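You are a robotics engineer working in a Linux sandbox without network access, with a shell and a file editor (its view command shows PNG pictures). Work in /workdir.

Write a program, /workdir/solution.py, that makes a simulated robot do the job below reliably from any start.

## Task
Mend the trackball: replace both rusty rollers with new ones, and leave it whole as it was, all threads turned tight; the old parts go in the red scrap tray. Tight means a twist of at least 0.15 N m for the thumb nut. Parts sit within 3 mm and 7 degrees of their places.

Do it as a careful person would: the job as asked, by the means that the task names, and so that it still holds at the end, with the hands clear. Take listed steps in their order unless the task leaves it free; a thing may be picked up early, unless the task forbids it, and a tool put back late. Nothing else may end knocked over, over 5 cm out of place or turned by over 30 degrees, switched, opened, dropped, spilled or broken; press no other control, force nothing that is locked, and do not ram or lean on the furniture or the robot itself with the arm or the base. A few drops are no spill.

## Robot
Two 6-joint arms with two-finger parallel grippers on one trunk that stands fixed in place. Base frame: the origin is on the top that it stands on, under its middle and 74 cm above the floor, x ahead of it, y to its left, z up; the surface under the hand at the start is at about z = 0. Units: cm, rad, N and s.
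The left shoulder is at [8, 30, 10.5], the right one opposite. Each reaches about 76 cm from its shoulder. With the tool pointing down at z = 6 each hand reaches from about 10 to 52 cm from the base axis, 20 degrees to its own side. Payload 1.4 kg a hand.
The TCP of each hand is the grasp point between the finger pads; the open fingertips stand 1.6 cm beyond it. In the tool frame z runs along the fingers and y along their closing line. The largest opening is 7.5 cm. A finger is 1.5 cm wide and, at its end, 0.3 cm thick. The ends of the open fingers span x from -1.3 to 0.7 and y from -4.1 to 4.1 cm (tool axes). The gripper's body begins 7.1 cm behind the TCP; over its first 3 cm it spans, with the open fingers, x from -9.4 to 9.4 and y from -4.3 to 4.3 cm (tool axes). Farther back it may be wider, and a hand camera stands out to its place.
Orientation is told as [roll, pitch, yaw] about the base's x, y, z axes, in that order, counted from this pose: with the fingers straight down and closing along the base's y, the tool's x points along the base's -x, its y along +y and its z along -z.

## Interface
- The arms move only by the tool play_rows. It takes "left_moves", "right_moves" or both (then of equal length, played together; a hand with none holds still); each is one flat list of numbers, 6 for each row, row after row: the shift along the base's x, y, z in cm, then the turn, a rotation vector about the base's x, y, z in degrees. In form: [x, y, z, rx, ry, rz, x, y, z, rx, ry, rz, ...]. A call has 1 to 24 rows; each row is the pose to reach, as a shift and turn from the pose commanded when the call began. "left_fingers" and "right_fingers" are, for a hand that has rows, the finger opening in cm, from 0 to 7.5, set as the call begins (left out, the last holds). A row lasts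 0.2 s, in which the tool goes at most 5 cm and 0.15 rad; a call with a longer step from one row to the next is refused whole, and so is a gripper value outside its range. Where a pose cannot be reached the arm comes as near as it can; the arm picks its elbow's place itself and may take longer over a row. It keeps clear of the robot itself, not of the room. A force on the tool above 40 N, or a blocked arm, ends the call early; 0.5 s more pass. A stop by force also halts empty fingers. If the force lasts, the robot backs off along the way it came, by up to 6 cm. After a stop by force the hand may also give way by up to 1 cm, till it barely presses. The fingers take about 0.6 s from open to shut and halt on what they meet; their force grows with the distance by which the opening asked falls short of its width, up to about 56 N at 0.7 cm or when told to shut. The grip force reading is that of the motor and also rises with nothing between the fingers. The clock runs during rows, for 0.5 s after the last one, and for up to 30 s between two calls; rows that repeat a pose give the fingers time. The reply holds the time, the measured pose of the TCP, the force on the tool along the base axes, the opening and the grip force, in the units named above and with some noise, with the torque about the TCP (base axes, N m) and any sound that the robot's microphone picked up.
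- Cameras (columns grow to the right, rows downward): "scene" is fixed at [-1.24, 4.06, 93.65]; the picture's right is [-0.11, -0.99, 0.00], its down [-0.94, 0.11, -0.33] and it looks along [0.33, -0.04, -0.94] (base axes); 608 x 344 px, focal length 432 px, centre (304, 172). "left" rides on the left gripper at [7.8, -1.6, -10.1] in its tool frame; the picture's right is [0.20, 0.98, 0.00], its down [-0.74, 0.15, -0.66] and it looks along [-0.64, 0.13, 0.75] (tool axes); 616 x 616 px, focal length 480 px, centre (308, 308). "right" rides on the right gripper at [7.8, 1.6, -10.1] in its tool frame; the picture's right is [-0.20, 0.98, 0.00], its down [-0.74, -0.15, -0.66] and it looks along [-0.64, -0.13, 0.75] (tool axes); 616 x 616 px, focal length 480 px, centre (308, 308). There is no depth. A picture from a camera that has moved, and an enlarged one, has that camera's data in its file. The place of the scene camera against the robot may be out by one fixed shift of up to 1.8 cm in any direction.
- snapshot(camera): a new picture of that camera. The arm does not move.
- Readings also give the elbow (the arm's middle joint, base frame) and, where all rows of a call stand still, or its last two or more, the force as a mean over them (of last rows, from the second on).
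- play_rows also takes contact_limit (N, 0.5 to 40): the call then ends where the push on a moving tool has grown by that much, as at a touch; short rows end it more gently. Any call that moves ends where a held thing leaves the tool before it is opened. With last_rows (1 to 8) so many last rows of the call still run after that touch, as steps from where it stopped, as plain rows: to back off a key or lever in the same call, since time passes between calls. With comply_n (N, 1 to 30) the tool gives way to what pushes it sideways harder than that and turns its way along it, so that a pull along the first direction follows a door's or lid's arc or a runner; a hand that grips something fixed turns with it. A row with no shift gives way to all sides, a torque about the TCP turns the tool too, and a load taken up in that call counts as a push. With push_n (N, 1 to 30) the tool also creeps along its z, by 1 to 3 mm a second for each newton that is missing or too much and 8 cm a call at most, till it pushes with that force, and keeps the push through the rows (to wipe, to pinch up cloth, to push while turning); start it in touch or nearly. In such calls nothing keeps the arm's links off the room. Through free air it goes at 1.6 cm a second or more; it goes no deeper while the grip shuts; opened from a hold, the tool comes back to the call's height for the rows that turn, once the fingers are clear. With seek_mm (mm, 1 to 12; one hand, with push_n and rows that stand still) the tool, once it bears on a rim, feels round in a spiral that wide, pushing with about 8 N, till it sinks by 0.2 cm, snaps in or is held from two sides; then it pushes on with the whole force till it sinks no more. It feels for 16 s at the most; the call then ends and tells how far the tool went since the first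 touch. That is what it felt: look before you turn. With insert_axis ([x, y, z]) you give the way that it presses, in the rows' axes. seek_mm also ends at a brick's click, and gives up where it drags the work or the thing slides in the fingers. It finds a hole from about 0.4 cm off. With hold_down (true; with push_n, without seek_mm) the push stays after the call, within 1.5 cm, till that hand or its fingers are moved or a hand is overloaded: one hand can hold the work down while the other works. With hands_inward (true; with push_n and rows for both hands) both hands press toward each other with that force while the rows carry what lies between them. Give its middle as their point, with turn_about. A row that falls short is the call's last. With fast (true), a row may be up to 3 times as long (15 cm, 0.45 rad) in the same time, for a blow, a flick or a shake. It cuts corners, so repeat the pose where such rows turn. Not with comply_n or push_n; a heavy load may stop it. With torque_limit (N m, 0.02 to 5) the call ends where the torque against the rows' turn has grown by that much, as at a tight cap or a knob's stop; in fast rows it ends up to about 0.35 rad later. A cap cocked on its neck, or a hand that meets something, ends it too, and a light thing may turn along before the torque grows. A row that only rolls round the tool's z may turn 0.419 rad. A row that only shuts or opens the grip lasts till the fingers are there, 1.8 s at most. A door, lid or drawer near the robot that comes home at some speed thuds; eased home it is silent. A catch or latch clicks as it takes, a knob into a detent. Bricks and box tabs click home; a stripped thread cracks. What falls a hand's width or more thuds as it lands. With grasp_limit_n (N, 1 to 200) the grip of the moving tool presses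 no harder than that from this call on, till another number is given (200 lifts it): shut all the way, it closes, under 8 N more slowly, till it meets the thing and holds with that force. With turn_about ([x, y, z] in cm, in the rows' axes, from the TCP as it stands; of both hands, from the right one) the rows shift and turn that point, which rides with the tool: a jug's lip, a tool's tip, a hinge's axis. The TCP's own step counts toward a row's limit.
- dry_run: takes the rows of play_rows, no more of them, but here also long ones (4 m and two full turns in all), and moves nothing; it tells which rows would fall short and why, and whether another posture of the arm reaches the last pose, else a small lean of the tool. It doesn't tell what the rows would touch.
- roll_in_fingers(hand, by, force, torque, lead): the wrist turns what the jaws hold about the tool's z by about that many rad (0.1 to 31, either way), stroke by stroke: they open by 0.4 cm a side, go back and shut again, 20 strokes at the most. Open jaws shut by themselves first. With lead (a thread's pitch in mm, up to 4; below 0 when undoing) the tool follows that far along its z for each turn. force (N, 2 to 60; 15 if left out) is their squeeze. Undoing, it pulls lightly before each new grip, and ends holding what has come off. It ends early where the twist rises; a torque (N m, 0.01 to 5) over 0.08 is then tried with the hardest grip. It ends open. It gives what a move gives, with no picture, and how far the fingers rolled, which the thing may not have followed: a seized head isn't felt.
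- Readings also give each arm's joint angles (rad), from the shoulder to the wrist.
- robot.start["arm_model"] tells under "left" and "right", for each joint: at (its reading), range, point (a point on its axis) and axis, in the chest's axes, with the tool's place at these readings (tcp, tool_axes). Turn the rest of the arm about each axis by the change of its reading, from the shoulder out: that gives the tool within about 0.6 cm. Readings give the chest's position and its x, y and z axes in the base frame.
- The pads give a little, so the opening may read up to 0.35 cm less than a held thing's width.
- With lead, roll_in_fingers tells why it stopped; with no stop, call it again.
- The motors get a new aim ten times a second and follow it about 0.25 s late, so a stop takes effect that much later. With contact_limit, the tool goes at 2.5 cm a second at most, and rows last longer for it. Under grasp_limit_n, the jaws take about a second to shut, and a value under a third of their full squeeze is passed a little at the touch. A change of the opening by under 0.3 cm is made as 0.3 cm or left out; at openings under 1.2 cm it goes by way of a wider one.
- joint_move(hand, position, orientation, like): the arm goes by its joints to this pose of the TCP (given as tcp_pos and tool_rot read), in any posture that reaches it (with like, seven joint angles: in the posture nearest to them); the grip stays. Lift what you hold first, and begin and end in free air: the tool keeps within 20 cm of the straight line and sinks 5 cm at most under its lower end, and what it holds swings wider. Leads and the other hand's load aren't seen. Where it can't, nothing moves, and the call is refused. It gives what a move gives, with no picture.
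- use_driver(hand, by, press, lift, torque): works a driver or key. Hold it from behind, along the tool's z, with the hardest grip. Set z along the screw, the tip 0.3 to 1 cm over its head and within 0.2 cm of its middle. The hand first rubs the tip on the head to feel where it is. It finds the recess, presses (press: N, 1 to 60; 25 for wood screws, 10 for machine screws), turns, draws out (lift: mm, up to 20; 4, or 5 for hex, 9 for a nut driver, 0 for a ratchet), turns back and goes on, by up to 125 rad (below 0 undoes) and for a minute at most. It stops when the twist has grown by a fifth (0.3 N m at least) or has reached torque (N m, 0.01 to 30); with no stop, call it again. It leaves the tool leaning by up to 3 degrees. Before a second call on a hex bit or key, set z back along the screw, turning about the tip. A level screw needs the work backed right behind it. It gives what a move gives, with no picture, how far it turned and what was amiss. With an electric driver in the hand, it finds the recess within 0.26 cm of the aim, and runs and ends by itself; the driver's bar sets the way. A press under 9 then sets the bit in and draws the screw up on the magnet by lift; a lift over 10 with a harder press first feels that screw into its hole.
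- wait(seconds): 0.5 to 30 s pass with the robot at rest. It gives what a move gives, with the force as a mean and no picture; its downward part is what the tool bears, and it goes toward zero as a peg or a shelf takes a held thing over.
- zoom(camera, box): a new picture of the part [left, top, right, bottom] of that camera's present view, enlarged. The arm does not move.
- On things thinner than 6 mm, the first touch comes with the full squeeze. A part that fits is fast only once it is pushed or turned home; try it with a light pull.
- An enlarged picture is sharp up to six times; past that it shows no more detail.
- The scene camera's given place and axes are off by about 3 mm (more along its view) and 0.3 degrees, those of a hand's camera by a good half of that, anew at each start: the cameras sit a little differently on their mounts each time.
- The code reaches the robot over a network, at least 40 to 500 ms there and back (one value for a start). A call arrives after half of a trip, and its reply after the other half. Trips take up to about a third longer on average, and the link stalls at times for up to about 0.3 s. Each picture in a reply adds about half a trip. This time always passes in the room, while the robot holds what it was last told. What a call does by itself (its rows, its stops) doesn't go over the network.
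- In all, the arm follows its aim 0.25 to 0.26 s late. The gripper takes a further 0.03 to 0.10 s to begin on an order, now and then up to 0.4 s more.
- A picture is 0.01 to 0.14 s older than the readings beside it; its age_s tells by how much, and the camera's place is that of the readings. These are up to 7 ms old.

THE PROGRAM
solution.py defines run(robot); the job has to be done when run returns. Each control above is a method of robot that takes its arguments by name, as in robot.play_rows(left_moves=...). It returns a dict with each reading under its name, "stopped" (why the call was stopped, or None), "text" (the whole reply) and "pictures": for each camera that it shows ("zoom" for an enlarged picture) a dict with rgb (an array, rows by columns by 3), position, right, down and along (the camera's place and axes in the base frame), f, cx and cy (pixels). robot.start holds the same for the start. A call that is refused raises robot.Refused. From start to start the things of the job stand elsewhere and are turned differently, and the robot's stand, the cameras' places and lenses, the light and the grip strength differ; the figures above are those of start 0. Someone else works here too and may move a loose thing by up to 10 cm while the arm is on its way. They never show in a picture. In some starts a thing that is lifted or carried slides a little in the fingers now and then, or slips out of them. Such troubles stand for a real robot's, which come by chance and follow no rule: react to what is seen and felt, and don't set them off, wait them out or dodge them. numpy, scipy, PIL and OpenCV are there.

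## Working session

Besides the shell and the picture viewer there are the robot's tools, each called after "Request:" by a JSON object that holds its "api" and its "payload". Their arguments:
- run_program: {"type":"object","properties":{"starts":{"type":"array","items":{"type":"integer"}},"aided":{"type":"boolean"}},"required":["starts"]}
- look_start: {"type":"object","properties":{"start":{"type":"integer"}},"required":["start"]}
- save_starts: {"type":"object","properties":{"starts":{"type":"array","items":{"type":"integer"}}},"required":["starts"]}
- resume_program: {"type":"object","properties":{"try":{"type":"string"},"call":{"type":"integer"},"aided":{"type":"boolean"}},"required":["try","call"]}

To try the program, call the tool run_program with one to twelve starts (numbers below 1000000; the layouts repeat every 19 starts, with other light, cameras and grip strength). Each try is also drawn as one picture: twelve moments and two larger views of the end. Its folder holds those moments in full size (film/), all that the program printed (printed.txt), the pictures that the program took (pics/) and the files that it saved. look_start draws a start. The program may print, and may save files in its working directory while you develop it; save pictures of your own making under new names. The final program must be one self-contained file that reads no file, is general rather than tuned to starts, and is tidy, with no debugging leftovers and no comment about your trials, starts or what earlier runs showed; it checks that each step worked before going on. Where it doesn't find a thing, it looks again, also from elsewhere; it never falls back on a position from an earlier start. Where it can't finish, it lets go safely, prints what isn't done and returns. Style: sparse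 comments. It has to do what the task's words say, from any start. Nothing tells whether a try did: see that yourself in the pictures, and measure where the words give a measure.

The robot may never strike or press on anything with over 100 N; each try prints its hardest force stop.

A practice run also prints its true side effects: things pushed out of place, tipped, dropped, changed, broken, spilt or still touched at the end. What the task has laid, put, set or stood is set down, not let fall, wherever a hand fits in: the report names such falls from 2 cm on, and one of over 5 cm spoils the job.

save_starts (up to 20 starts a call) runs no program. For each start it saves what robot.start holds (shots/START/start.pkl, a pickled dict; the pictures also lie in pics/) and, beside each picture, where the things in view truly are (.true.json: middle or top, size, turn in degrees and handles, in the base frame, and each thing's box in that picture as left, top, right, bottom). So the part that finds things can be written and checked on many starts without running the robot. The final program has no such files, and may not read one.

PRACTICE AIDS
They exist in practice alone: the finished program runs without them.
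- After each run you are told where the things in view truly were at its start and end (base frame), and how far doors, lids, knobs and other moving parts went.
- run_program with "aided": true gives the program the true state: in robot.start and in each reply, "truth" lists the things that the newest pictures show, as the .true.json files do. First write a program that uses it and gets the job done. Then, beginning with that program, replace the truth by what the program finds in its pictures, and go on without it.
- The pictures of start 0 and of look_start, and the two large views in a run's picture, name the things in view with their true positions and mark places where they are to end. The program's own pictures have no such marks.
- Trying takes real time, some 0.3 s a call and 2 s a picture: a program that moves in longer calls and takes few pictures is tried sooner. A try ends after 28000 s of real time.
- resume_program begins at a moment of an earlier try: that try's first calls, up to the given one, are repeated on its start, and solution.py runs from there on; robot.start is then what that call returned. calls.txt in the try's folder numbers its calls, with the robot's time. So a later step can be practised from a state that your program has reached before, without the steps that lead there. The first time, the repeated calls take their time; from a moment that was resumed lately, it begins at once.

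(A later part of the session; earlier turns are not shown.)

```bash
cd /workdir; cat src/e_bench.py
```

```text
# ---------------------------------------------------------------- keeping track of the bench

def grid(xs, ys):
    return np.stack(np.meshgrid(xs, ys), -1).reshape(-1, 2).astype(float)


CELLS = grid(np.arange(-14, 14.1), np.arange(-36, 36.1))
CELLS = np.c_[CELLS, np.full(len(CELLS), BOARD_Z)]


class Thing:
    """A part and its pose. Seated things serve as landmarks; a lost one has to be found before it is used."""

    def __init__(self, part, pose=None):
        self.part, self.pose = part, pose
        self.seated, self.lost = pose is not None, pose is None
        self.missed = []

    def seen_at(self, pose):
        self.pose, self.lost, self.seated = pose, False, False
        for seat in self.part.seats:
            if self.part is NUT:
                seat = raised(seat, np.clip(pose[2, 3] - LID_Z, 0, THREAD))
            shift, angle = self.part.off(pose, seat)
            if shift < 0.25 and angle < 0.08:
                self.pose, self.seated = seat, True

    def trust(self, fit):
        """How far a fit is to be believed: less if little of it shows, or where the thing has been missed before."""
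        missed = sum(norm(fit.pose[:3, 3] - p) < 1.5 for p in self.missed)
        return fit.quality * min(fit.share / 0.7, 1) ** 0.3 - 0.06 * missed

    def at(self, seat):
        return self.seated and norm(self.pose[:2, 3] - seat[:2, 3]) < 0.3


class Bench:
    """What is known of the things, the looks that keep it true, and safe ways for the arms between them."""

    def __init__(self, robot):
        self.robot, self.arms = robot, [Arm(robot, hand) for hand in HANDS]
        self.arm = self.load = self.held = None
        self.clutter = np.full(len(CELLS), 0.3)
        self.cover, self.ball, self.tray = Thing(COVER, HERE), Thing(BALL, BALL_SEAT), Thing(TRAY)
        self.nuts, self.rusty = [Thing(NUT, M) for M in STUDS], [Thing(RUSTY, M) for M in SEATS]
        self.new = [Thing(NEW), Thing(NEW)]
        self.things = [self.cover, self.ball, self.tray] + self.nuts + self.rusty + self.new

    def case(self, but=None):
        """The base and what is seated in it."""
        things = [t for t in self.things if t.seated and t is not but and not t.at(BALL_REST)
                  and not (self.cover.seated and t.part in (NEW, RUSTY))]
        return [(BASE, HERE)] + ([] if self.cover.seated else INSIDE) + [(t.part.shape, t.pose) for t in things]

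    def loose(self, but=None):
        things = [t for t in self.things if t is not but and not t.lost and (not t.seated or t.at(BALL_REST))]
        return [(t.part.shape, t.pose) for t in things] + ([] if self.cover.seated else [IDLER])

    def shapes(self, but=None):
        return AROUND + self.case(but) + self.loose(but)

    def height(self, P):
        """The height of what a loose thing would lie on."""
        z = np.where(np.abs(P[:, :2]).max(1) < HALF, FLOOR_Z, ground(P))
        for thing, half, top in ((self.tray, (7.3, 4.85), TRAY_FLOOR), (self.cover, (HALF, HALF), LID_Z)):
            if not thing.lost and thing is not self.load:
                z[np.all(np.abs(apply(inv(thing.pose), P)[:, :2]) < half, 1)] = thing.pose[2, 3] + top
        return z

    def room(self, arm, but, P):
        """How far points are from all that an arm must not touch."""
        others = [(HAND, a.true(a.parked)[0]) for a in self.arms if a is not arm]
        group = Group(self.shapes(but) + others + [LEAFLET, WALL, (TRUNK, arm.stand)])
        return np.minimum(group.distance(P.reshape(-1, 3)).reshape(P.shape[:-1]), P[..., 2])

    def travel(self, goal, opening=None):
        """Takes the working arm to joint angles, no higher than it must."""
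        arm, best = self.arm, None
        points = hand_points(arm.width, opening or arm.width)
        if self.load:
            points = np.vstack([points, apply(self.held, self.load.part.shape.skin)])
        for height in np.arange(min(arm.tool[2, 3], arm.true(goal)[0][2, 3]), 19, 1.5):
            level = [arm.lifted(q, height) for q in [arm.q] + blend(arm.q, goal)]
            path = blend(arm.q, level[0], 0.04) + level + level[-1:] + blend(level[-1], goal, 0.04)
            room = self.room(arm, self.load, np.array([apply(arm.true(q)[0], points) for q in level])).min(1)
            room = np.minimum(room, [arm.elbow_room(q) for q in level])
            cost = np.sum(np.maximum(1.6 - room, 0) ** 2) + 0.1 * height
            if best is None or cost < best[0]:
                best = cost, path
            if room.min() > 1.6:
                break
        if not arm.follow(best[1], opening=opening):
            raise Mishap("the arm was stopped on its way")

    def rest(self):
        if self.arm and np.abs(self.arm.q - self.arm.parked).max() > 0.1:
            self.travel(self.arm.parked)

    def use(self, arm):
        if arm is not self.arm:
            self.rest()
            self.arm = arm
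        if not arm.calibrated:
            for twist in (0, 0.8, -0.8):
                self.peer((0, 0), twist, 14 if twist else 16, needed=True)
            arm.calibrated = True

    def hover(self, point, twist, height):
        """Takes the hand to where its camera looks down on a place. False if it can't get there."""
        arm = self.arm
        out = arm.outward(point)
        for back in (3, 6, 9, 0, -3):
            goal = arm.upright(np.r_[point - back * flat(0, 0, 0, out)[:2, 0], height], out + twist, 4)
            if goal is not None and self.room(arm, self.load, apply(goal, hand_points(arm.width))).min() > 2.5:
                self.travel(arm.solve(goal))
                return True
        return False

    def peer(self, point, twist=0.0, height=13, needed=False):
        return self.look(needed=needed) if self.hover(point, twist, height) else None

    def look(self, but=None, needed=False):
        """A hand picture, whose landmarks correct the arm; its screens are all things but one."""
        arm = self.arm
        view, case = arm.look(), self.case(but)
        if self.load:
            self.load.pose = arm.tool @ self.held
        others = self.loose() + ([(but.part.shape, but.pose)] if but and but.seated else [])
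        view.screens = Group(others + AROUND)
        if not arm.sight(view, Group(case), False) and needed and len(view.edges(Group(case), HERE)) > 100:
            arm.allow(1.5, 0.05)
            if not arm.sight(view, Group(case), False, 0.45):
                for each in self.arms:
                    each.allow(3, 0.08)
                    each.calibrated = False
                raise Mishap("the trackball was not where it had been")
        view.screens = Group(others + case)
        arm.sight(view, Group(AROUND), True)
        if self.load:
            self.load.pose = arm.tool @ self.held
        self.note_clutter(view)
        view.screens = Group(self.shapes(but))
        return view

    def note_clutter(self, view):
        view.screens = Group(self.shapes())
        seen = view.sees(CELLS + 0.05 * Z) & (norm(CELLS - view.pose[:3, 3], axis=1) < view.f / 12)
        self.clutter[seen] += 0.6 * (1 - view.share("bare", CELLS[seen, None]) - self.clutter[seen])

    def find_board(self):
        """Looks down on the bench with either hand till the trackball shows."""
        for arm in self.arms:
            self.rest()
            self.arm = arm
            for x, y in ((33, 3), (33, 16), (33, -10), (22, 3)):
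                for each in self.arms:
                    each.base = flat(-x, -y)
                if not self.hover((0, 0), 0, 18):
                    continue
                fits = detect(arm.look(), WHOLE, lambda P: np.zeros(len(P)), lambda P: norm(P[:, :2], axis=1) < 14)
                if fits:
                    pose = max(fits, key=lambda fit: fit.quality).pose
                    arm.base = inv(flat(*pose[:2, 3], 0, heading(pose[:3, 0]))) @ arm.base
                    self.use(arm)
                    for each in self.arms:
                        each.base = each.base if each is arm else arm.stand
                    return
        raise Mishap("the trackball is not to be seen")

    def scene_views(self):
        """Enlarged pictures of the bench from the scene camera, lined up on the trackball, less the arms."""
        whole, views = View(self.robot.start["pictures"]["scene"]), []
        whole.pose = self.arm.stand @ whole.pose
        for centre in grid((-13, 6), (-26, -4, 18)):
            uv = whole.project(np.c_[centre + 13 * grid((-1, 1), (-1, 1)), [2] * 4])
            corners = np.r_[np.clip(uv.min(0), 0, whole.size - 20), np.clip(uv.max(0), 20, whole.size)]
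            view = View(self.robot.zoom(camera="scene", box=[int(c) for c in corners])["pictures"]["zoom"])
            view.pose, view.screens = self.arm.stand @ view.pose, Group(self.loose())
            for arm in self.arms:
                joints = arm.joints(arm.q)
                for link in zip(joints, joints[1:]):
                    view.block(np.vstack([joint + LINK.skin() for joint in link]), 1)
                for solid in HAND.solids:
                    view.block(apply(arm.tool, solid.skin()), 1)
            views.append(view)
        fit = Fit(views, Group(AROUND + self.case()), HERE, np.r_[1.5, 1.5, 1.0, 0.005, 0.005, 0.03]).search()
        for view in views:
            view.pose = inv(fit.pose) @ view.pose
            self.note_clutter(view)
        return views

    def outlooks(self, near):
        """Pictures in which to search, the handiest first."""
        if near is not None:
            for twist in (0, 1.3, -1.3):
                yield self.peer(near, twist)
        self.rest()
        yield from self.scene_views()
        for twist in (0, 1.4, -1.4):
            for point in np.array([(-14, -26), (-20, -12), (0, -14), (6, -28), (10, -4), (0, 0),
                                   (8, 10), (-4, 12), (-18, 4), (-12, 24), (4, 26)], float):
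                if not self.load:
                    self.use(min(self.arms, key=lambda arm: norm(arm.shoulder[:2] - point)))
                yield self.peer(point, twist)

    def spot(self, view, thing):
        """The best fit of a thing anywhere in a view, other than where something else is."""
        part = thing.part
        taken = [t.pose[:3, 3] for t in self.things if t.part is part and t is not thing and not t.lost]

        def allowed(P):
            return (np.abs(P[:, 0] + 8) < 25) & (np.abs(P[:, 1]) < 44)

        view.screens = Group(self.shapes(thing))
        fits = [fit for fit in detect(view, part, self.height, allowed)
                if fit.quality > 0.5 and fit.share > 0.4
                and (part is COVER or np.mean(view.screens.distance(apply(fit.pose, part.shape.skin)) < -0.25) < 0.1)
                and all(norm(fit.pose[:3, 3] - p) > 2 for p in taken)]
        return max(fits, key=thing.trust, default=None)

    def hunt(self, *things):
        """Searches for those of the things that are lost; the longer it takes, the less sure a find need be."""
        finds = {thing: [] for thing in things if thing.lost}
        if not finds:
            return
        last = next(iter(finds)).pose
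        for count, view in enumerate(self.outlooks(None if last is None else last[:2, 3])):
            for thing in list(finds):
                finds[thing].append(view and self.spot(view, thing))
                taken = [t.pose[:3, 3] for t in self.things if t.part is thing.part and not t.lost]
                fits = [fit for fit in finds[thing] if fit and all(norm(fit.pose[:3, 3] - p) > 2 for p in taken)]
                best = max(fits, key=thing.trust, default=None)
                if best and thing.trust(best) > 0.58 - 0.008 * count:
                    thing.seen_at(best.pose)
                    del finds[thing]
            if not finds:
                return
        raise Mishap(f"a {next(iter(finds)).part.name} is not to be found")

    def inspect(self, thing):
        """Measures a thing again from close by."""
        point = thing.pose[:2, 3]
        if not self.load:
            self.use(min(self.arms, key=lambda arm: norm(arm.shoulder[:2] - point)))
        any(self.hover(point, twist, height) for height in (10, 14) for twist in (0, 1, -1))
        self.locate(thing)

    def locate(self, thing, needed=False):
        """Measures a thing's pose from where the hand is."""
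        part, guess = thing.part, thing.pose
        view = self.look(thing, needed)
        fit = match(view, part, guess, part.slack(guess, (0.35, 0.35, 0.25), np.array([0.2, 0.2, 0.3]) / (1 + 5 * part.grain)))
        if not fit or fit.quality < 0.5:
            fit = self.spot(view, thing) or fit
        if not fit:
            thing.lost, thing.seated = True, False
            thing.missed.append(guess[:3, 3])
            raise Mishap(f"a {part.name} is not where it was")
        thing.seen_at(fit.pose)
        if thing.seated:
            self.arm.sight(view, Group([(part.shape, thing.pose)]), thing.at(BALL_REST))
        else:
            thing.lost = True
            level = part.lying(*fit.pose[:2, 3], heading(fit.pose[:3, 0]), self.height(fit.pose[None, :3, 3])[0])
            thing.lost = False
            shift, angle = part.off(fit.pose, level)
            if shift < 0.3 and angle < 0.07:
                thing.pose = Fit([view], part.shape, level, part.slack(level, (0.2, 0.2, 0.08), (0.012, 0.012, 0.1))).refine((3, 2, 2)).pose
        return fit

    def check_load(self, needed=False):
        """Measures how the load sits in the hand."""
        arm, thing = self.arm, self.load
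        part, view = thing.part, self.look(needed=needed)
        view.screens = Group([])
        slack = part.slack(thing.pose, (0.1, 0.04, 0.1), (0.015, 0.03, 0.015), arm.tool[:3, :3])
        still = match(view, part, thing.pose, slack, 0.3, wide=False)
        slid = match(view, part, thing.pose, 4 * slack, 0.3)
        fit = slid if slid and (not still or slid.quality > still.quality + 0.04) else still
        if not fit or arm.width < 0.6 * part.width:
            raise Mishap(f"a {part.name} is not properly in the hand")
        thing.pose, self.held = fit.pose, inv(arm.tool) @ fit.pose
        return fit
```

```bash
cd /workdir; cat src/f_job.py
```

```text
# ---------------------------------------------------------------- the job

class Job(Bench):
    """The steps of the repair. Each starts from what is known, so it can be begun again after a mishap."""

    def stance(self, arm, thing, held, places):
        """The best of the (cost, pose) places for a thing so held, as (cost, pose, spin), or None."""
        part = thing.part
        options = [(cost, pose, spin) for cost, pose in places for spin in part.spins]
        tools = np.array([pose @ spin for _, pose, spin in options]) @ inv(held)
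        twist = np.array([abs(wrap(facing(M) - arm.outward(M[:3, 3]))) for M in tools])
        lean = np.arccos(np.clip(-tools[:, 2, 2], -1, 1))
        costs = np.array([o[0] for o in options]) + 2 * lean + 0.1 * twist ** 2
        keep = np.flatnonzero((twist < 2.1) & (lean < 0.7) & (norm(tools[:, :2, 3] - arm.shoulder[:2], axis=1) < 58))
        keep = keep[np.argsort(costs[keep])[:300]]
        if not len(keep):
            return None
        points = hand_points(part.width, part.opening)
        room = self.room(arm, thing, np.array([apply(M, points) for M in tools[keep]]))
        wanted = np.interp(points[:, 2], (-7, 0, TIP), (1.6, 0.6, 0.25))
        costs[keep] += 3 * np.maximum(1 - room / wanted, 0).max(1) ** 2
        keep = keep[room.min(1) > -0.1]
        for k in keep[np.argsort(costs[keep])]:
            if all(arm.solve(raised(tools[k], h), 0.05) is not None for h in (min(part.rise, 4.5), 0)):
                return costs[k], options[k][1], options[k][2]

    def ways(self, holds):
        return [(cost, arm, held) for arm in self.arms for cost, held in holds]

    def plan(self, thing, places, ways=None):
        """How to take a thing so that it can be put at one of the places: (cost, arm, held, spin), or None."""
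        best = None
        for cost, arm, held in ways or self.ways(thing.part.holds):
            cost += 0.3 * (arm is not self.arm)
            take = (not best or cost < best[0]) and self.stance(arm, thing, held, [(cost, thing.pose)])
            give = take and (not best or take[0] < best[0]) and self.stance(arm, thing, held, places)
            if give and (not best or take[0] + give[0] < best[0]):
                best = take[0] + give[0], arm, held, take[2]
        return best

    def vacant(self, thing, places, margin, most=16):
        """The best of the (cost, pose) places at which a thing has room."""
        skin, poses = thing.part.shape.skin, np.array([pose for _, pose in places])
        group = Group([item for item in self.shapes(thing) if item[0] is not BOARD] + [LEAFLET])
        P = skin @ poses[:, :3, :3].transpose(0, 2, 1) + poses[:, None, :3, 3]
        room = group.distance(P.reshape(-1, 3)).reshape(len(poses), -1).min(1)
        costs = np.array([cost for cost, _ in places]) + 2 * np.maximum(1 - room / margin, 0) ** 2
        for k, pose in enumerate(poses):
            under = thing.part.shape.bounds.distance(apply(inv(pose), CELLS)) < 1.2
            costs[k] += 0.3 * np.sum(self.clutter[under] ** 3)
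        return [(costs[k], poses[k]) for k in np.argsort(costs) if room[k] > 0.3][:most]

    def spots(self, thing):
        """Free places on the board at which to leave a thing."""
        part = thing.part
        if part is COVER:
            places = [(0.04 * abs(x + 2) + 0.03 * abs(y), part.lying(x, y))
                      for x, y in grid(range(-8, 9), np.r_[-30:-14, 15:31]) if (x + y) % 2 == 0]
            return self.vacant(thing, places, 1.5)
        points = [p for p in grid(range(-12, 12, 2), range(-30, 31, 2)) if np.abs(p).max() > 10]
        if part is NUT:
            places = self.vacant(thing, [(0.03 * norm(p - thing.pose[:2, 3]), part.lying(*p)) for p in points], 3.5, 6)
            return [(cost + 4 * drop, raised(pose, drop)) for cost, pose in places for drop in (0, 0.25, 0.5)]
        right = self.arms[1]
        places = [(0.03 * norm(p - (-10, -6)), part.lying(*p, right.outward(p))) for p in points if p[1] < 8]
        return [(cost + 0.2 * abs(twist), pose @ inv(part.rest) @ flat(0, 0, 0, twist) @ part.rest)
                for cost, pose in self.vacant(thing, places, 4.5, 6) for twist in (0, -0.8, 0.8, -1.55, 1.55)]

    def tray_spots(self, thing):
        places = []
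        for x, y in grid(np.arange(-4.5, 4.6, 1.5), (-1.5, 0, 1.5)):
            p = apply(self.tray.pose, (x, y, TRAY_FLOOR + 0.1))
            overhang = ground(p + np.sign(p) * (1.5, 1.5, 0)) < p[2] - 1
            for yaw in np.arange(4) * np.pi / 2 + heading(self.tray.pose[:3, 0]):
                centred = RUSTY.lying(p[0], p[1], yaw, p[2]) @ frame(0.7 * X)
                places.append((3 * overhang + 0.3 * abs(abs(x) - 3) / 3, centred))
        self.clutter[self.tray.part.shape.bounds.distance(apply(inv(self.tray.pose), CELLS)) < 1] = 0
        return self.vacant(thing, places, 1.6, 30)

    def take(self, thing, places, ways=None):
        """Picks a thing up so that it can be put at one of the places."""
        part = thing.part
        for _ in range(3):
            self.hunt(thing)
            plan, before = self.plan(thing, places, ways), thing.pose
            if not plan:
                self.inspect(thing)
                raise Mishap(f"no hand can get at a {part.name}")
            _, arm, held, spin = plan
            self.use(arm)
            grasp = spin @ inv(held)
            self.travel(arm.above(thing.pose @ grasp, 4.5), part.opening)
            self.locate(thing, thing.seated and not thing.at(BALL_REST))
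            if np.dot(part.off(thing.pose, before), (1, 4)) < 0.7:
                break
        for height in (2.0, 0.5):
            before = thing.pose
            self.descend(thing.pose @ grasp, height, 0.08)
            self.locate(thing)
            if np.dot(part.off(thing.pose, before), (1, 3)) > 1.2:
                raise Mishap(f"a {part.name} has moved")
        self.descend(thing.pose @ grasp, 0, 0.05)
        if abs(arm.grip(0, part.force) - part.width) > 0.4 and abs(arm.grip(0, part.force) - part.width) > 0.4:
            raise Mishap(f"the fingers missed a {part.name}")
        self.lift(thing, thing.pose @ spin)

    def lift(self, thing, pose):
        arm = self.arm
        self.load, self.held, thing.seated = thing, inv(arm.tool) @ pose, False
        top = raised(arm.tool, thing.part.rise)
        arm.slide(raised(arm.tool, 1.0), 0.4)
        arm.slide(top, 1.0)
        self.check_load()

    def descend(self, goal, height, within):
        goal = raised(goal, height)
        if not self.arm.slide(goal, 0.7) or norm(self.arm.settle(goal, within)[:3]) > 0.6:
            raise Mishap("the hand was stopped on its way down")

    def line_up(self, pose, stops):
        """Brings the load over a pose, then down by stages."""
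        self.travel(self.arm.above(pose @ inv(self.held), self.load.part.rise))
        self.check_load()
        for height in stops:
            self.descend(pose @ inv(self.held), height, 0.04)
            self.check_load()

    def let_go(self, pose):
        arm, thing = self.arm, self.load
        thing.pose, self.load = pose, None
        arm.grip(max(thing.part.opening, arm.width + 1))
        arm.slide(raised(arm.tool, 2.5), 0.8)
        self.locate(thing)

    def put(self, places, stops=()):
        choice = self.stance(self.arm, self.load, self.held, places)
        if not choice:
            raise Mishap(f"a {self.load.part.name} can't be put down as it is held")
        _, place, spin = choice
        self.line_up(place @ spin, stops)
        self.arm.slide(raised(place @ spin @ inv(self.held), -0.05), 0.5)
        self.let_go(place)

    def hold(self, thing, places, ways=None):
        """Sees to it that a thing is in the hand in a way that suits one of the places."""
        if self.load is thing and not self.stance(self.arm, thing, self.held, places):
            self.put(self.spots(thing))
        if self.load is not thing:
            self.take(thing, places, ways)

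    def set_aside(self, thing):
        self.hold(thing, self.spots(thing))
        self.put(self.spots(thing))

    def seat(self, thing, seat, ways=None):
        if not thing.at(seat):
            self.hold(thing, [(0, seat)], ways)
            self.put([(0, seat)], thing.part.stops)
        if not thing.at(seat):
            raise Mishap(f"a {thing.part.name} does not sit right")

    def in_tray(self, thing):
        return not thing.lost and thing is not self.load and np.all(
            np.abs(apply(inv(self.tray.pose) @ thing.pose, -0.7 * X)) < (7, 4.6, 3))

    def scrap(self, roller):
        self.hunt(self.tray, roller)
        if not self.in_tray(roller):
            self.hold(roller, self.tray_spots(roller))
            self.inspect(self.tray)
            self.put(self.tray_spots(roller))
        if not self.in_tray(roller):
            raise Mishap("a rusty roller is not in the tray")

    def fit_roller(self):
        """Seats one new roller, held with its disc toward the camera; one that lies the wrong way is turned first."""
        ways = self.ways(NEW.holds[:len(NEW.holds) // 2])
        seats = [seat for seat in SEATS if not any(roller.at(seat) for roller in self.new)]
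        for _ in range(3):
            rollers = [self.load] if self.load else [roller for roller in self.new if not roller.seated]
            if rollers and all(roller.lost for roller in rollers):
                self.hunt(rollers[0])
            rollers = [roller for roller in rollers if not roller.lost and not roller.seated]
            if not rollers:
                return
            choices = [(self.stance(self.arm, roller, self.held, [(0, seat)]) if self.load
                        else self.plan(roller, [(0, seat)], ways), roller, seat) for seat in seats for roller in rollers]
            choices = [(plan[0] + (seat is SEATS[1]), roller, seat) for plan, roller, seat in choices if plan]
            if choices:
                return self.seat(*min(choices, key=lambda choice: choice[0])[1:], ways)
            self.set_aside(rollers[0])
        raise Mishap("a new roller can't be brought to its bearings")

    def fit_ball(self):
        """Puts the ball back. If it has gone astray, the rollers are seen to first."""
        self.hunt(self.ball)
        if not self.ball.seated and self.ball is not self.load:
            self.seat(self.ball, BALL_REST)
            for roller in self.new:
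                self.inspect(roller)
        for _ in range(sum(not roller.seated for roller in self.new)):
            self.fit_roller()
        self.seat(self.ball, BALL_SEAT)

    # ------------------------------------------------------------ the nuts

    @staticmethod
    def span(arm, held, stud):
        """The least and the greatest yaw through which an arm can turn a nut so held."""
        out, ends = arm.outward(stud[:3, 3]), []
        for side in (-1, 1):
            twist = 0.0
            while twist < 2 and arm.solve(flat(*stud[:2, 3], LID_Z + 1, out + side * twist) @ inv(held), 0.04) is not None:
                twist += 0.1
            ends.append(out + side * (twist - 0.1))
        return ends

    def strokes(self, stud):
        """The ways to hold a nut on a stud; those that turn it farthest cost least."""
        ways = [(cost, np.diff(self.span(arm, held, stud))[0], arm, held) for cost, arm, held in self.ways(NUT.holds)]
        return [(4 + cost - span, arm, held) for cost, span, arm, held in ways if span > 1]

    def reach_nut(self, nut):
        """Sets the open fingers round a nut on its stud. Gives the hold and the ends of the stroke."""
        for _ in range(2):
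            _, arm, held = min(self.strokes(nut.pose), key=lambda way: way[0] + 0.4 * (way[1] is not self.arm))
            self.use(arm)
        yaws = self.span(arm, held, nut.pose)
        grasp = flat(0, 0, 0, np.mean(yaws)) @ inv(held)
        self.travel(arm.above(nut.pose @ grasp, 2.5), NUT.opening)
        self.gauge(nut)
        self.descend(nut.pose @ grasp, 1.2, 0.15)
        self.descend(nut.pose @ grasp, 0, 0.2)
        return held, *yaws

    def gauge(self, nut):
        """Measures how far a nut stands above the cover."""
        view = self.look(nut, True)
        fit = match(view, NUT, nut.pose, np.array([0.03, 0.03, 0.2, 0.01, 0.01, 1e-3]), 0.45)
        if fit:
            nut.pose = raised(nut.pose, fit.pose[2, 3] - nut.pose[2, 3])
        else:
            self.locate(nut)
        if not nut.seated:
            raise Mishap("a nut is not on its stud")
        return nut.pose[2, 3] - LID_Z

    def wind_back(self, nut, held, yaw, measure=False):
        """Opens the fingers and takes them back round a nut for the next stroke."""
        self.wind(nut, held, yaw, 0, 2, opening=NUT.opening, grasp_limit_n=200)
        for arm in self.arms:
            arm.allow(0.015, 0.004, play=True)
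        if measure:
            self.gauge(nut)
        else:
            self.look(needed=True)
        self.arm.settle(nut.pose @ flat(0, 0, 0, yaw) @ inv(held), 0.1, 3)
        return nut.pose[2, 3] - LID_Z

    def wind(self, nut, held, end, lead=0.0, pause=0, step=0.42, **options):
        """Turns the hand about a nut's axis to a yaw, rising by the lead. Gives the angle turned."""
        arm = self.arm
        start, path = arm.yaw_at(nut.pose), [arm.q]
        for yaw in np.linspace(start, end, int(abs(end - start) / step) + 2)[1:]:
            pose = raised(nut.pose, (yaw - start) * lead) @ flat(0, 0, 0, yaw)
            path.append(arm.invert(pose @ inv(held), path[-1], arm.true))
        if any(q is None for q in path):
            raise Mishap("a nut can't be turned from here")
        arm.follow(path[:1] * pause + path[1:], learn=False, fast=step > 0.15, **options)
        turned = arm.yaw_at(nut.pose) - start
        nut.pose = raised(nut.pose, turned * lead)
        return turned

    def stud_from_hand(self, nut):
        view = self.arm.look()
        view.screens = Group(self.loose() + AROUND + [(NUT.shape, raised(nut.pose, h)) for h in (0, 0.5)])
        fit = Fit([view], Group(self.case(nut)), HERE, np.r_[[0.2] * 3, [0.015] * 3]).search()
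        return apply(inv(self.arm.tool) @ fit.pose, nut.pose[:3, 3])

    def is_free(self, nut):
        """Pulls lightly on a gripped nut, by stages, and sees whether the case stays behind."""
        arm = self.arm
        start, before = arm.tool, self.stud_from_hand(nut)
        for rise in (0.3, 0.7):
            for _ in range(3):
                if gap(arm.tool, start)[2] < rise:
                    arm.send([arm.aim + arm.line(raised(arm.tool, 0.35))[-1] - arm.q])
            if gap(arm.tool, start)[2] < 0.6 * rise or self.stud_from_hand(nut)[2] - before[2] < 0.6 * rise:
                arm.slide(start, learn=False)
                return False
        return True

    def unscrew(self, nut):
        held, low, high = self.reach_nut(nut)
        counted = max(nut.pose[2, 3] - LID_Z, 0)
        for count in range(24):
            height = self.wind_back(nut, held, low, True)
            grasp = inv(self.arm.tool) @ nut.pose @ flat(0, 0, 0, low)
            counted += LEAD * self.wind(nut, held, high, LEAD, 2, opening=1.6 if counted < 0.07 or height < 0.05 else 2.0)
            if max(nut.pose[2, 3] - LID_Z, counted) > THREAD - 0.08 and self.is_free(nut):
                self.arm.grip(0, NUT.force)
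                return self.lift(nut, self.arm.tool @ frame(grasp[:3, 3] * (1, 0, 1), held[:3, :3]))
        raise Mishap("a nut does not come off")

    def remove_nut(self, nut):
        self.hunt(nut)
        if nut.seated:
            self.unscrew(nut)
        if self.load is nut or np.abs(nut.pose[:2, 3]).max() < HALF + 2:
            self.set_aside(nut)

    def start_nut(self, nut, stud):
        """Presses a nut on its stud and turns it till a light pull shows that the thread has caught."""
        top = raised(stud, THREAD)
        self.hold(nut, [(0, top)], self.strokes(stud))
        arm = self.arm
        for offset in ((0, 0), (0.1, 0), (-0.05, 0.09), (-0.05, -0.09)):
            low, high = self.span(arm, self.held, stud)
            start = top @ flat(*offset, 0, high)
            self.line_up(start, NUT.stops)
            self.descend(start @ inv(self.held), 0, 0.04)
            arm.slide(raised(start @ inv(self.held), -0.4), learn=False)
            nut.pose, nut.seated, self.load = top @ flat(*offset, -0.4), True, None
            self.wind(nut, self.held, low, LEAD, step=0.14)
            nut.pose = raised(top, (low - high) * LEAD)
            arm.slide(nut.pose @ flat(*offset, 0, low) @ inv(self.held), learn=False)
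            if not self.is_free(nut):
                arm.grip(NUT.opening)
                return
            self.lift(nut, arm.tool @ self.held)
        raise Mishap("a nut does not catch its thread")

    def twist_home(self, nut, held, end):
        """Turns a gripped nut on in small steps. True once it steadily takes the wanted twist."""
        arm, twists = self.arm, [0.0, 0.0]
        for yaw in np.arange(arm.yaw_at(nut.pose) - 0.08, end, -0.08):
            self.wind(nut, held, yaw)
            twists.append(arm.reply[arm.hand + "_ft_torque"][2])
            if np.median(twists[-3:]) > np.interp(np.sum(np.greater(twists, 0.2)), (3, 13), TIGHT):
                return True
            if len(twists) > 7 and max(twists[-4:]) < 0.14:
                break
        return False

    def tighten(self, nut):
        held, low, high = self.reach_nut(nut)
        arm = self.arm
        for _ in range(20):
            nut.pose = raised(nut.pose, max(LID_Z - nut.pose[2, 3], 0))
            if self.wind_back(nut, held, high) > 0.14 + (high - low) * LEAD:
                self.wind(nut, held, low, LEAD, 2, opening=2.0)
                continue
            arm.grip(0)
            self.wind(nut, held, low + 0.3, LEAD, step=0.08, torque_limit=0.12)
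            if self.twist_home(nut, held, low):
                arm.grip(0)
                arm.grip(NUT.opening)
                arm.slide(raised(arm.tool, 2.5), 0.8)
                if self.gauge(nut) > 0.22:
                    raise Mishap("a nut jams above the cover")
                return
        raise Mishap("a nut does not run down its thread")

    def fit_nut(self, nut, stud):
        self.hunt(nut)
        if not nut.seated:
            self.start_nut(nut, next(M for M in [stud] + STUDS if not any(other.at(M) for other in self.nuts)))
        self.tighten(nut)

    # ------------------------------------------------------------ the whole

    def unload(self):
        """Sets the load down without relying on how it sits in the hand."""
        arm, thing = self.arm, self.load
        choice = self.stance(arm, thing, self.held, self.spots(thing))
        if choice:
            self.travel(arm.above(choice[1] @ choice[2] @ inv(self.held), thing.part.rise))
        skin = apply(arm.tool @ self.held, thing.part.shape.skin)
        arm.slide(raised(arm.tool, 0.2 - np.min(skin[:, 2] - self.height(skin))), 0.4, contact_limit=12)
        thing.pose, thing.lost, self.load = arm.tool @ self.held, True, None

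    def recover(self, keep=True):
        """Lets go of what is not properly held and draws the hand back."""
        arm, thing = self.arm, self.load
        if thing:
            try:
                self.check_load()
            except Mishap:
                keep = False
            if arm.width < 0.6 * thing.part.width:
                thing.lost, self.load = True, None
        if self.load and not keep:
            self.draw_back()
            self.unload()
        if not self.load and arm.width < 7:
            arm.grip(arm.width + 1.2)
        self.draw_back()

    def draw_back(self):
        arm = self.arm
        arm.follow(blend(arm.q, arm.lifted(arm.q, min(arm.tool[2, 3] + 3, 12)), 0.03))

    def attempt(self, step, *things):
        """Does a step, beginning it again after a mishap. False if it can't be done."""
        for tries in range(8):
            for arm in self.arms:
                arm.allow(0.08, 0.003)
            try:
                if tries and self.arm:
                    self.recover(keep=tries % 3 > 0)
                step(*things)
                return True
            except (Mishap, self.robot.Refused) as mishap:
                print(f"Mishap: {mishap}")
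        return False

    def prepare(self):
        for arm in self.arms:
            arm.find_mount(self.robot.start["pictures"][arm.hand])
            arm.follow(blend(arm.q, arm.parked))

    def check_scrap(self, roller):
        if not roller.lost and roller is not self.load:
            self.inspect(roller)
        self.scrap(roller)

    def stand_clear(self):
        if self.load:
            self.recover(keep=False)
        self.rest()

    def steps(self):
        """The steps, each with what it gets done."""
        yield "making ready", self.prepare
        yield "finding the trackball", self.find_board
        yield "finding the tray and the new rollers", self.hunt, self.tray, *self.new
        for nut in self.nuts[::-1]:
            yield "taking the nuts off", self.remove_nut, nut
        yield "taking the cover off", self.set_aside, self.cover
        yield "taking the ball out", self.seat, self.ball, BALL_REST
        for roller in self.rusty:
            yield "scrapping the rusty rollers", self.scrap, roller
        for _ in SEATS:
            yield "fitting the new rollers", self.fit_roller
        yield "putting the ball back", self.fit_ball
        yield "putting the cover back", self.seat, self.cover, HERE
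        for nut, stud in zip(self.nuts, STUDS):
            yield "turning the nuts on tight", self.fit_nut, nut, stud
        for roller in self.rusty:
            yield "checking the scrap tray", self.check_scrap, roller


def run(robot):
    job = Job(robot)
    steps = list(job.steps())
    while steps and job.attempt(*steps[0][1:]):
        steps.pop(0)
    undone = list(dict.fromkeys(step[0] for step in steps))
    if not job.attempt(job.stand_clear):
        undone.append("moving the hands clear")
    print("Not done: " + "; ".join(undone) if undone else "The trackball is mended.")
```

```bash
cd /workdir; cat harness.py exp.py lg.py ed.py; cat show.py | head -60; df -h /workdir | tail -1; du -sh runs
```

```text
import pickle, numpy as np, cv2, os, sys, time, io, functools
import job, dv
np.set_printoptions(precision=2,suppress=True,linewidth=170)
class Rec:
    """Wraps the robot: counts calls, keeps replies."""
    def __init__(s,robot,n=0):
        s.r=robot; s.start=robot.start; s.Refused=robot.Refused; s.n=n; s.log=[]; s.t=0
    def __getattr__(s,name):
        f=getattr(s.r,name)
        def call(**kw):
            s.n+=1
            r=f(**kw); s.t=r.get('time',s.t)
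            s.log.append((s.n,name,kw,{k:v for k,v in r.items() if k!='pictures'}))
            ex=[l for l in r['text'].split('\n') if not l.startswith(('left_','right_','chest','time','stops so far')) and 'allow a turn' not in l]
            if name not in('snapshot','zoom') and (ex or r['stopped']): say('!!',name,r['stopped'],' | '.join(ex)[:300])
            return r
        return call
REC=[None]; LOG=[None]
def say(*a):
    if LOG[0] is None: LOG[0]=open('trace.txt','a',buffering=1)
    print('#%d'%(REC[0].n if REC[0] else 0),*a,file=LOG[0])
def named():
    out={}
    for k,v in vars(job).items():
        if isinstance(v,job.Part): out[k]=v; out[k+'.shape']=v.shape
        elif isinstance(v,job.Shape): out[k]=v
    for k in ('CRADLES','INSIDE'):
        for i,x in enumerate(getattr(job,k)): out['%s%d'%(k,i)]=x[0]
    out['IDLER0']=job.IDLER[0]
    return out
class P(pickle.Pickler):
    def persistent_id(s,o):
        if isinstance(o,Rec): return 'robot'
        if isinstance(o,(job.Part,job.Shape)):
            for k,v in named().items():
                if v is o: return k
class U(pickle.Unpickler):
    def persistent_load(s,k): return REC[0] if k=='robot' else named()[k]
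def dump(o,path): P(open(path,'wb')).dump(o)
def load(path): return U(open(path,'rb')).load()
SEQ=[0]
def keep(tag,**things):
    def strip(v):
        if isinstance(v,job.View):
            return dict(view=1,png=cv2.imencode('.png',v.rgb)[1],f=v.f,middle=v.middle,pose=v.pose.copy(),free=cv2.imencode('.png',v.free)[1],screens=[(s,M) for s,M,_ in v.screens.items])
        if isinstance(v,(list,tuple)): return [strip(x) for x in v]
        return v
    dump({k:strip(v) for k,v in things.items()},'k%04d_%s.pkl'%(REC[0].n,tag))
def unstrip(v):
    if isinstance(v,dict) and 'png' in v:
        P=v['pose']; w=job.View(dict(rgb=cv2.imdecode(v['png'],-1),f=v['f'],cx=v['middle'][0]+.5,cy=v['middle'][1]+.5,position=P[:3,3],right=P[:3,0],down=P[:3,1],along=P[:3,2]))
        w.free=cv2.imdecode(v['free'],-1); w.screens=job.Group(v['screens']); return w
    if isinstance(v,list): return [unstrip(x) for x in v]
    return v
def fetch(path): return {k:unstrip(v) for k,v in load(path).items()}
def checkpoint(name,state):
    dump((REC[0].n,state),'cp_%s.pkl'%name); say('CHECKPOINT',name,'t=%.0f'%REC[0].t)
def restore(path,robot):
    REC[0]=Rec(robot); n,state=load(path); REC[0].n=n; return state
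D=np.r_[1,1,1,57.3,57.3,57.3]
def fmt(v): return '['+' '.join('%.2f'%x if i<3 else '%.1f'%x for i,x in enumerate(v))+']'
def where(M): return '(%.2f %.2f %.2f y%.0f)'%(*M[:3,3],np.degrees(job.heading(M[:3,0])))
def tool(M): return '(%.2f %.2f %.2f y%.0f l%.0f)'%(*M[:3,3],np.degrees(job.wrap(job.facing(M))),np.degrees(np.arccos(min(1,-M[2,2]))))
def ft(a): return 'F%s T%s w%.2f g%.0f'%(a.reply[a.hand+'_wrist_force'],a.reply[a.hand+'_ft_torque'],a.width,a.reply[a.hand+'_gripper_force'])
LAST={}
def hook(cls,name):
    def deco(g):
        f=getattr(cls,name)
        @functools.wraps(f)
        def w(*a,**k): return g(f,*a,**k)
        setattr(cls,name,w)
    return deco
def instrument():
    J,A=job.Job,job.Arm
    @hook(A,'sight')
    def _(f,a,view,shape,*r):
        t=a.tool; o=f(a,view,shape,*r); LAST['sight']=(LAST.get('sight','')+' ar ' if r[0] else 'case ')+('%.2f/%d'%(o.quality,o.count)+fmt(job.gap(a.tool,t)*D) if o else '-'); LAST['view']=view; return o
    @hook(A,'settle')
    def _(f,a,goal,*r):
        n=REC[0].n; e0=job.gap(goal,a.tool); o=f(a,goal,*r); say('   settle z%.2f'%goal[2,3],fmt(e0[:3]),'->',fmt(o*D),'n%d'%(REC[0].n-n),ft(a)); return o
    @hook(A,'grip')
    def _(f,a,*r):
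        o=f(a,*r); say('   grip',r,tool(a.tool),ft(a)); return o
    @hook(J,'travel')
    def _(f,j,*r):
        t=REC[0].t; f(j,*r); say('  travel',j.arm.hand,tool(j.arm.tool),'%.1fs'%(REC[0].t-t))
    @hook(J,'peer')
    def _(f,j,*r,**k):
        v=f(j,*r,**k); say('  peer',r,LAST.get('sight') if v else None)
        if v: keep('peer',view=v,items=j.case()+job.AROUND)
        return v
    @hook(J,'spot')
    def _(f,j,view,t):
        t0=time.process_time(); o=f(j,view,t); say('  spot',t.part.name,o and ('%.2f/%.2f'%(o.quality,o.share),where(o.pose)),'%.1fs'%(time.process_time()-t0))
        SEQ[0]+=1; keep('spot%03d'%SEQ[0],view=view,items=[(t.part.shape,o.pose)] if o else []); return o
    @hook(job,'detect')
    def _(f,view,part,*r):
        o=f(view,part,*r)
        if part is job.WHOLE:
            say('  board',[('%.2f/%.2f'%(x.quality,x.share),fmt(job.gap(x.pose,job.HERE)*D)) for x in o]); keep('board',view=view,items=[(job.Group([(job.BASE,job.HERE),(job.COVER.shape,job.HERE)]),x.pose) for x in o[:1]])
        return o
    @hook(J,'scene_views')
    def _(f,j):
        t0=time.process_time(); o=f(j); P=job.View(j.robot.start['pictures']['scene']).pose
        say('  scene shift',fmt(job.gap(o[0].pose,j.arm.stand@P)*D),'origin in base',job.inv(j.arm.stand)[:3,3],'by scene',(P@job.inv(o[0].pose))[:3,3],'%.1fs'%(time.process_time()-t0)); return o
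    @hook(J,'locate')
    def _(f,j,t,*r):
        M=t.pose; o=None
        try: o=f(j,t,*r); return o
        finally:
            say('  locate',t.part.name,o and '%.2f/%.2f'%(o.quality,o.share),o and fmt(job.gap(o.pose,M)*D),where(t.pose),'seated'*t.seated,LAST['sight'])
            keep('locate',view=LAST['view'],items=[(t.part.shape,o.pose if o else M)]+j.case(t)+job.AROUND)
    @hook(J,'check_load')
    def _(f,j,*r,**k):
        H=j.held; o=None; t=j.load
        try: o=f(j,*r,**k); return o
        finally:
            say('  load',t.part.name,o and '%.2f/%.2f'%(o.quality,o.share),fmt(job.gap(j.held,H)*D),where(t.pose),'w%.2f'%j.arm.width,LAST['sight'])
            keep('load',view=LAST['view'],items=[(t.part.shape,t.pose)]+j.case(t)+job.AROUND)
    @hook(J,'gauge')
    def _(f,j,t):
        z=t.pose[2,3]-job.LID_Z; o=None
        try: o=f(j,t); return o
        finally:
            say('  gauge %.3f ->'%z,o and '%.3f'%o,LAST['sight']); keep('gauge',view=LAST['view'],items=[(t.part.shape,t.pose)]+j.case(t)+job.AROUND)
    @hook(J,'wind')
    def _(f,j,nut,held,end,*r,**k):
        o=f(j,nut,held,end,*r,**k)
        if (r or k) and k.get('opening',0)<3: say('   wind %.2f'%o,fmt(job.gap(j.arm.tool@held,nut.pose@job.flat(0,0,0,end))*D),ft(j.arm))
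        return o
    @hook(J,'stud_from_hand')
    def _(f,j,nut):
        o=f(j,nut); say('   stud',o,tool(j.arm.tool),ft(j.arm)); return o
    @hook(J,'twist_home')
    def _(f,j,*r):
        n=len(REC[0].log); o=f(j,*r); say('   twist_home',o,[l[3][j.arm.hand+'_ft_torque'][2] for l in REC[0].log[n:]],tool(j.arm.tool),ft(j.arm)); return o
    @hook(J,'recover')
    def _(f,j,**k):
        say('RECOVER',k); f(j,**k)
    def pr(*a): say('MISHAP',*a); print('#%d'%REC[0].n,*a)
    job.print=pr
def drive(robot,resume=None,until=None,after=None):
    instrument(); t0=time.time()
    if isinstance(resume,list):
        def when(p):
            d,c=p.split('/'); return [float(l.split('t=')[1]) for l in open('/workdir/runs/%s/trace.txt'%d) if 'CHECKPOINT '+c[3:-4]+' ' in l][0]
        resume=min(resume,key=lambda p:abs(when(p)-robot.start['time'])); print(resume)
    if resume: k0,j=restore('/workdir/runs/'+resume,robot)
    else: REC[0]=Rec(robot); j=job.Job(REC[0]); k0=0
    try:
        for k,(name,step,*things) in enumerate(j.steps()):
            if k<k0: continue
            checkpoint('%02d'%k,(k,j))
            if k==until: break
            say('STEP',k,name)
            if not j.attempt(step,*things): print('GAVE UP',name); say('GAVE UP'); break
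        else: checkpoint('%02d'%(k+1),(k+1,j))
        if after: after(j)
        elif until is None: j.attempt(j.stand_clear)
    except Exception:
        import traceback; print(traceback.format_exc()[-300:]); say(traceback.format_exc())
    print('end step',k,'calls',REC[0].n,'sim %.0f wall %.0f cpu %.0f'%(REC[0].t,time.time()-t0,time.process_time()))
    pickle.dump(REC[0].log,open('log.pkl','wb'))
from harness import *
from job import *
def survey(j):
    say('FOUND',[(t.part.name,apply(inv(j.arm.stand),t.pose[:3,3])) for t in j.new+[j.tray]])
    for t in j.new+[j.tray]:
        j.attempt(lambda:(j.hunt(t),j.inspect(t)))
    print([np.round(apply(inv(j.arms[0].stand),t.pose[:3,3]),1).tolist() for t in j.new+[j.tray]])
import sys,glob,pickle,numpy as np
np.set_printoptions(precision=2,suppress=True,linewidth=190)
L=pickle.load(open(glob.glob('/workdir/runs/'+sys.argv[1]+'*/log.pkl')[0],'rb'))
for n,name,kw,r in L:
    if int(sys.argv[2])<=n<=int(sys.argv[3]) and name=='play_rows':
        h='left' if 'left_moves' in kw else 'right'; m=np.reshape(kw[h+'_moves'],(-1,6))
        print(n,h[0],len(m),m[-1],'->',r[h+'_tcp_pos'],np.round(np.array(r[h+'_joint angles'])[[0,1,3,4,5,6]]*1000).astype(int),r[h+'_wrist_force'],r[h+'_ft_torque'][2],r[h+'_width'])
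def edit(p,*pairs):
    p='/workdir/'+p; s=open(p).read()
    for a,b in pairs:
        assert s.count(a)==1,(p,a,s.count(a))
        s=s.replace(a,b)
    open(p,'w').write(s)
def swap(p,a,b,new):
    p='/workdir/'+p; s=open(p).read(); i=s.index(a); j=s.index(b,i) if b else len(s); open(p,'w').write(s[:i]+new+s[j:])
from harness import *
import glob
# show.py run n1 n2 ... [w=..] [crop=l,t,r,b]
run=glob.glob('/workdir/runs/'+sys.argv[1]+'*')[0]; o=dict(a.split('=') for a in sys.argv[2:] if '=' in a); ims=[]
for n in [a for a in sys.argv[2:] if '=' not in a]:
  for f in sorted(glob.glob(run+'/k%04d_*.pkl'%int(n)))[:1]:
    d=fetch(f); v=d['view']; items=[tuple(i) for i in d['items']]
    v.screens=job.Group([])
    if 'raw' in o: items=[]
    elif len(items)>1: items=[items[0],(job.Group(items[1:]),job.HERE)]
    im=dv.overlay(v,items,2,tuple(map(int,o['crop'].split(','))) if 'crop' in o else (0,0,616,480),rad=float(o.get('rad',1.2)))
    ims.append(dv.label(cv2.resize(im,None,fx=int(o.get('w',500))/im.shape[1],fy=int(o.get('w',500))/im.shape[1],interpolation=cv2.INTER_AREA),os.path.basename(f)[1:-4]))
dv.save('/workdir/v/a.png',dv.tile(ims,min(len(ims),int(o.get('c',3)))))
/dev/vda        252G  4.5G   77G   6% /
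2.8G	runs
```

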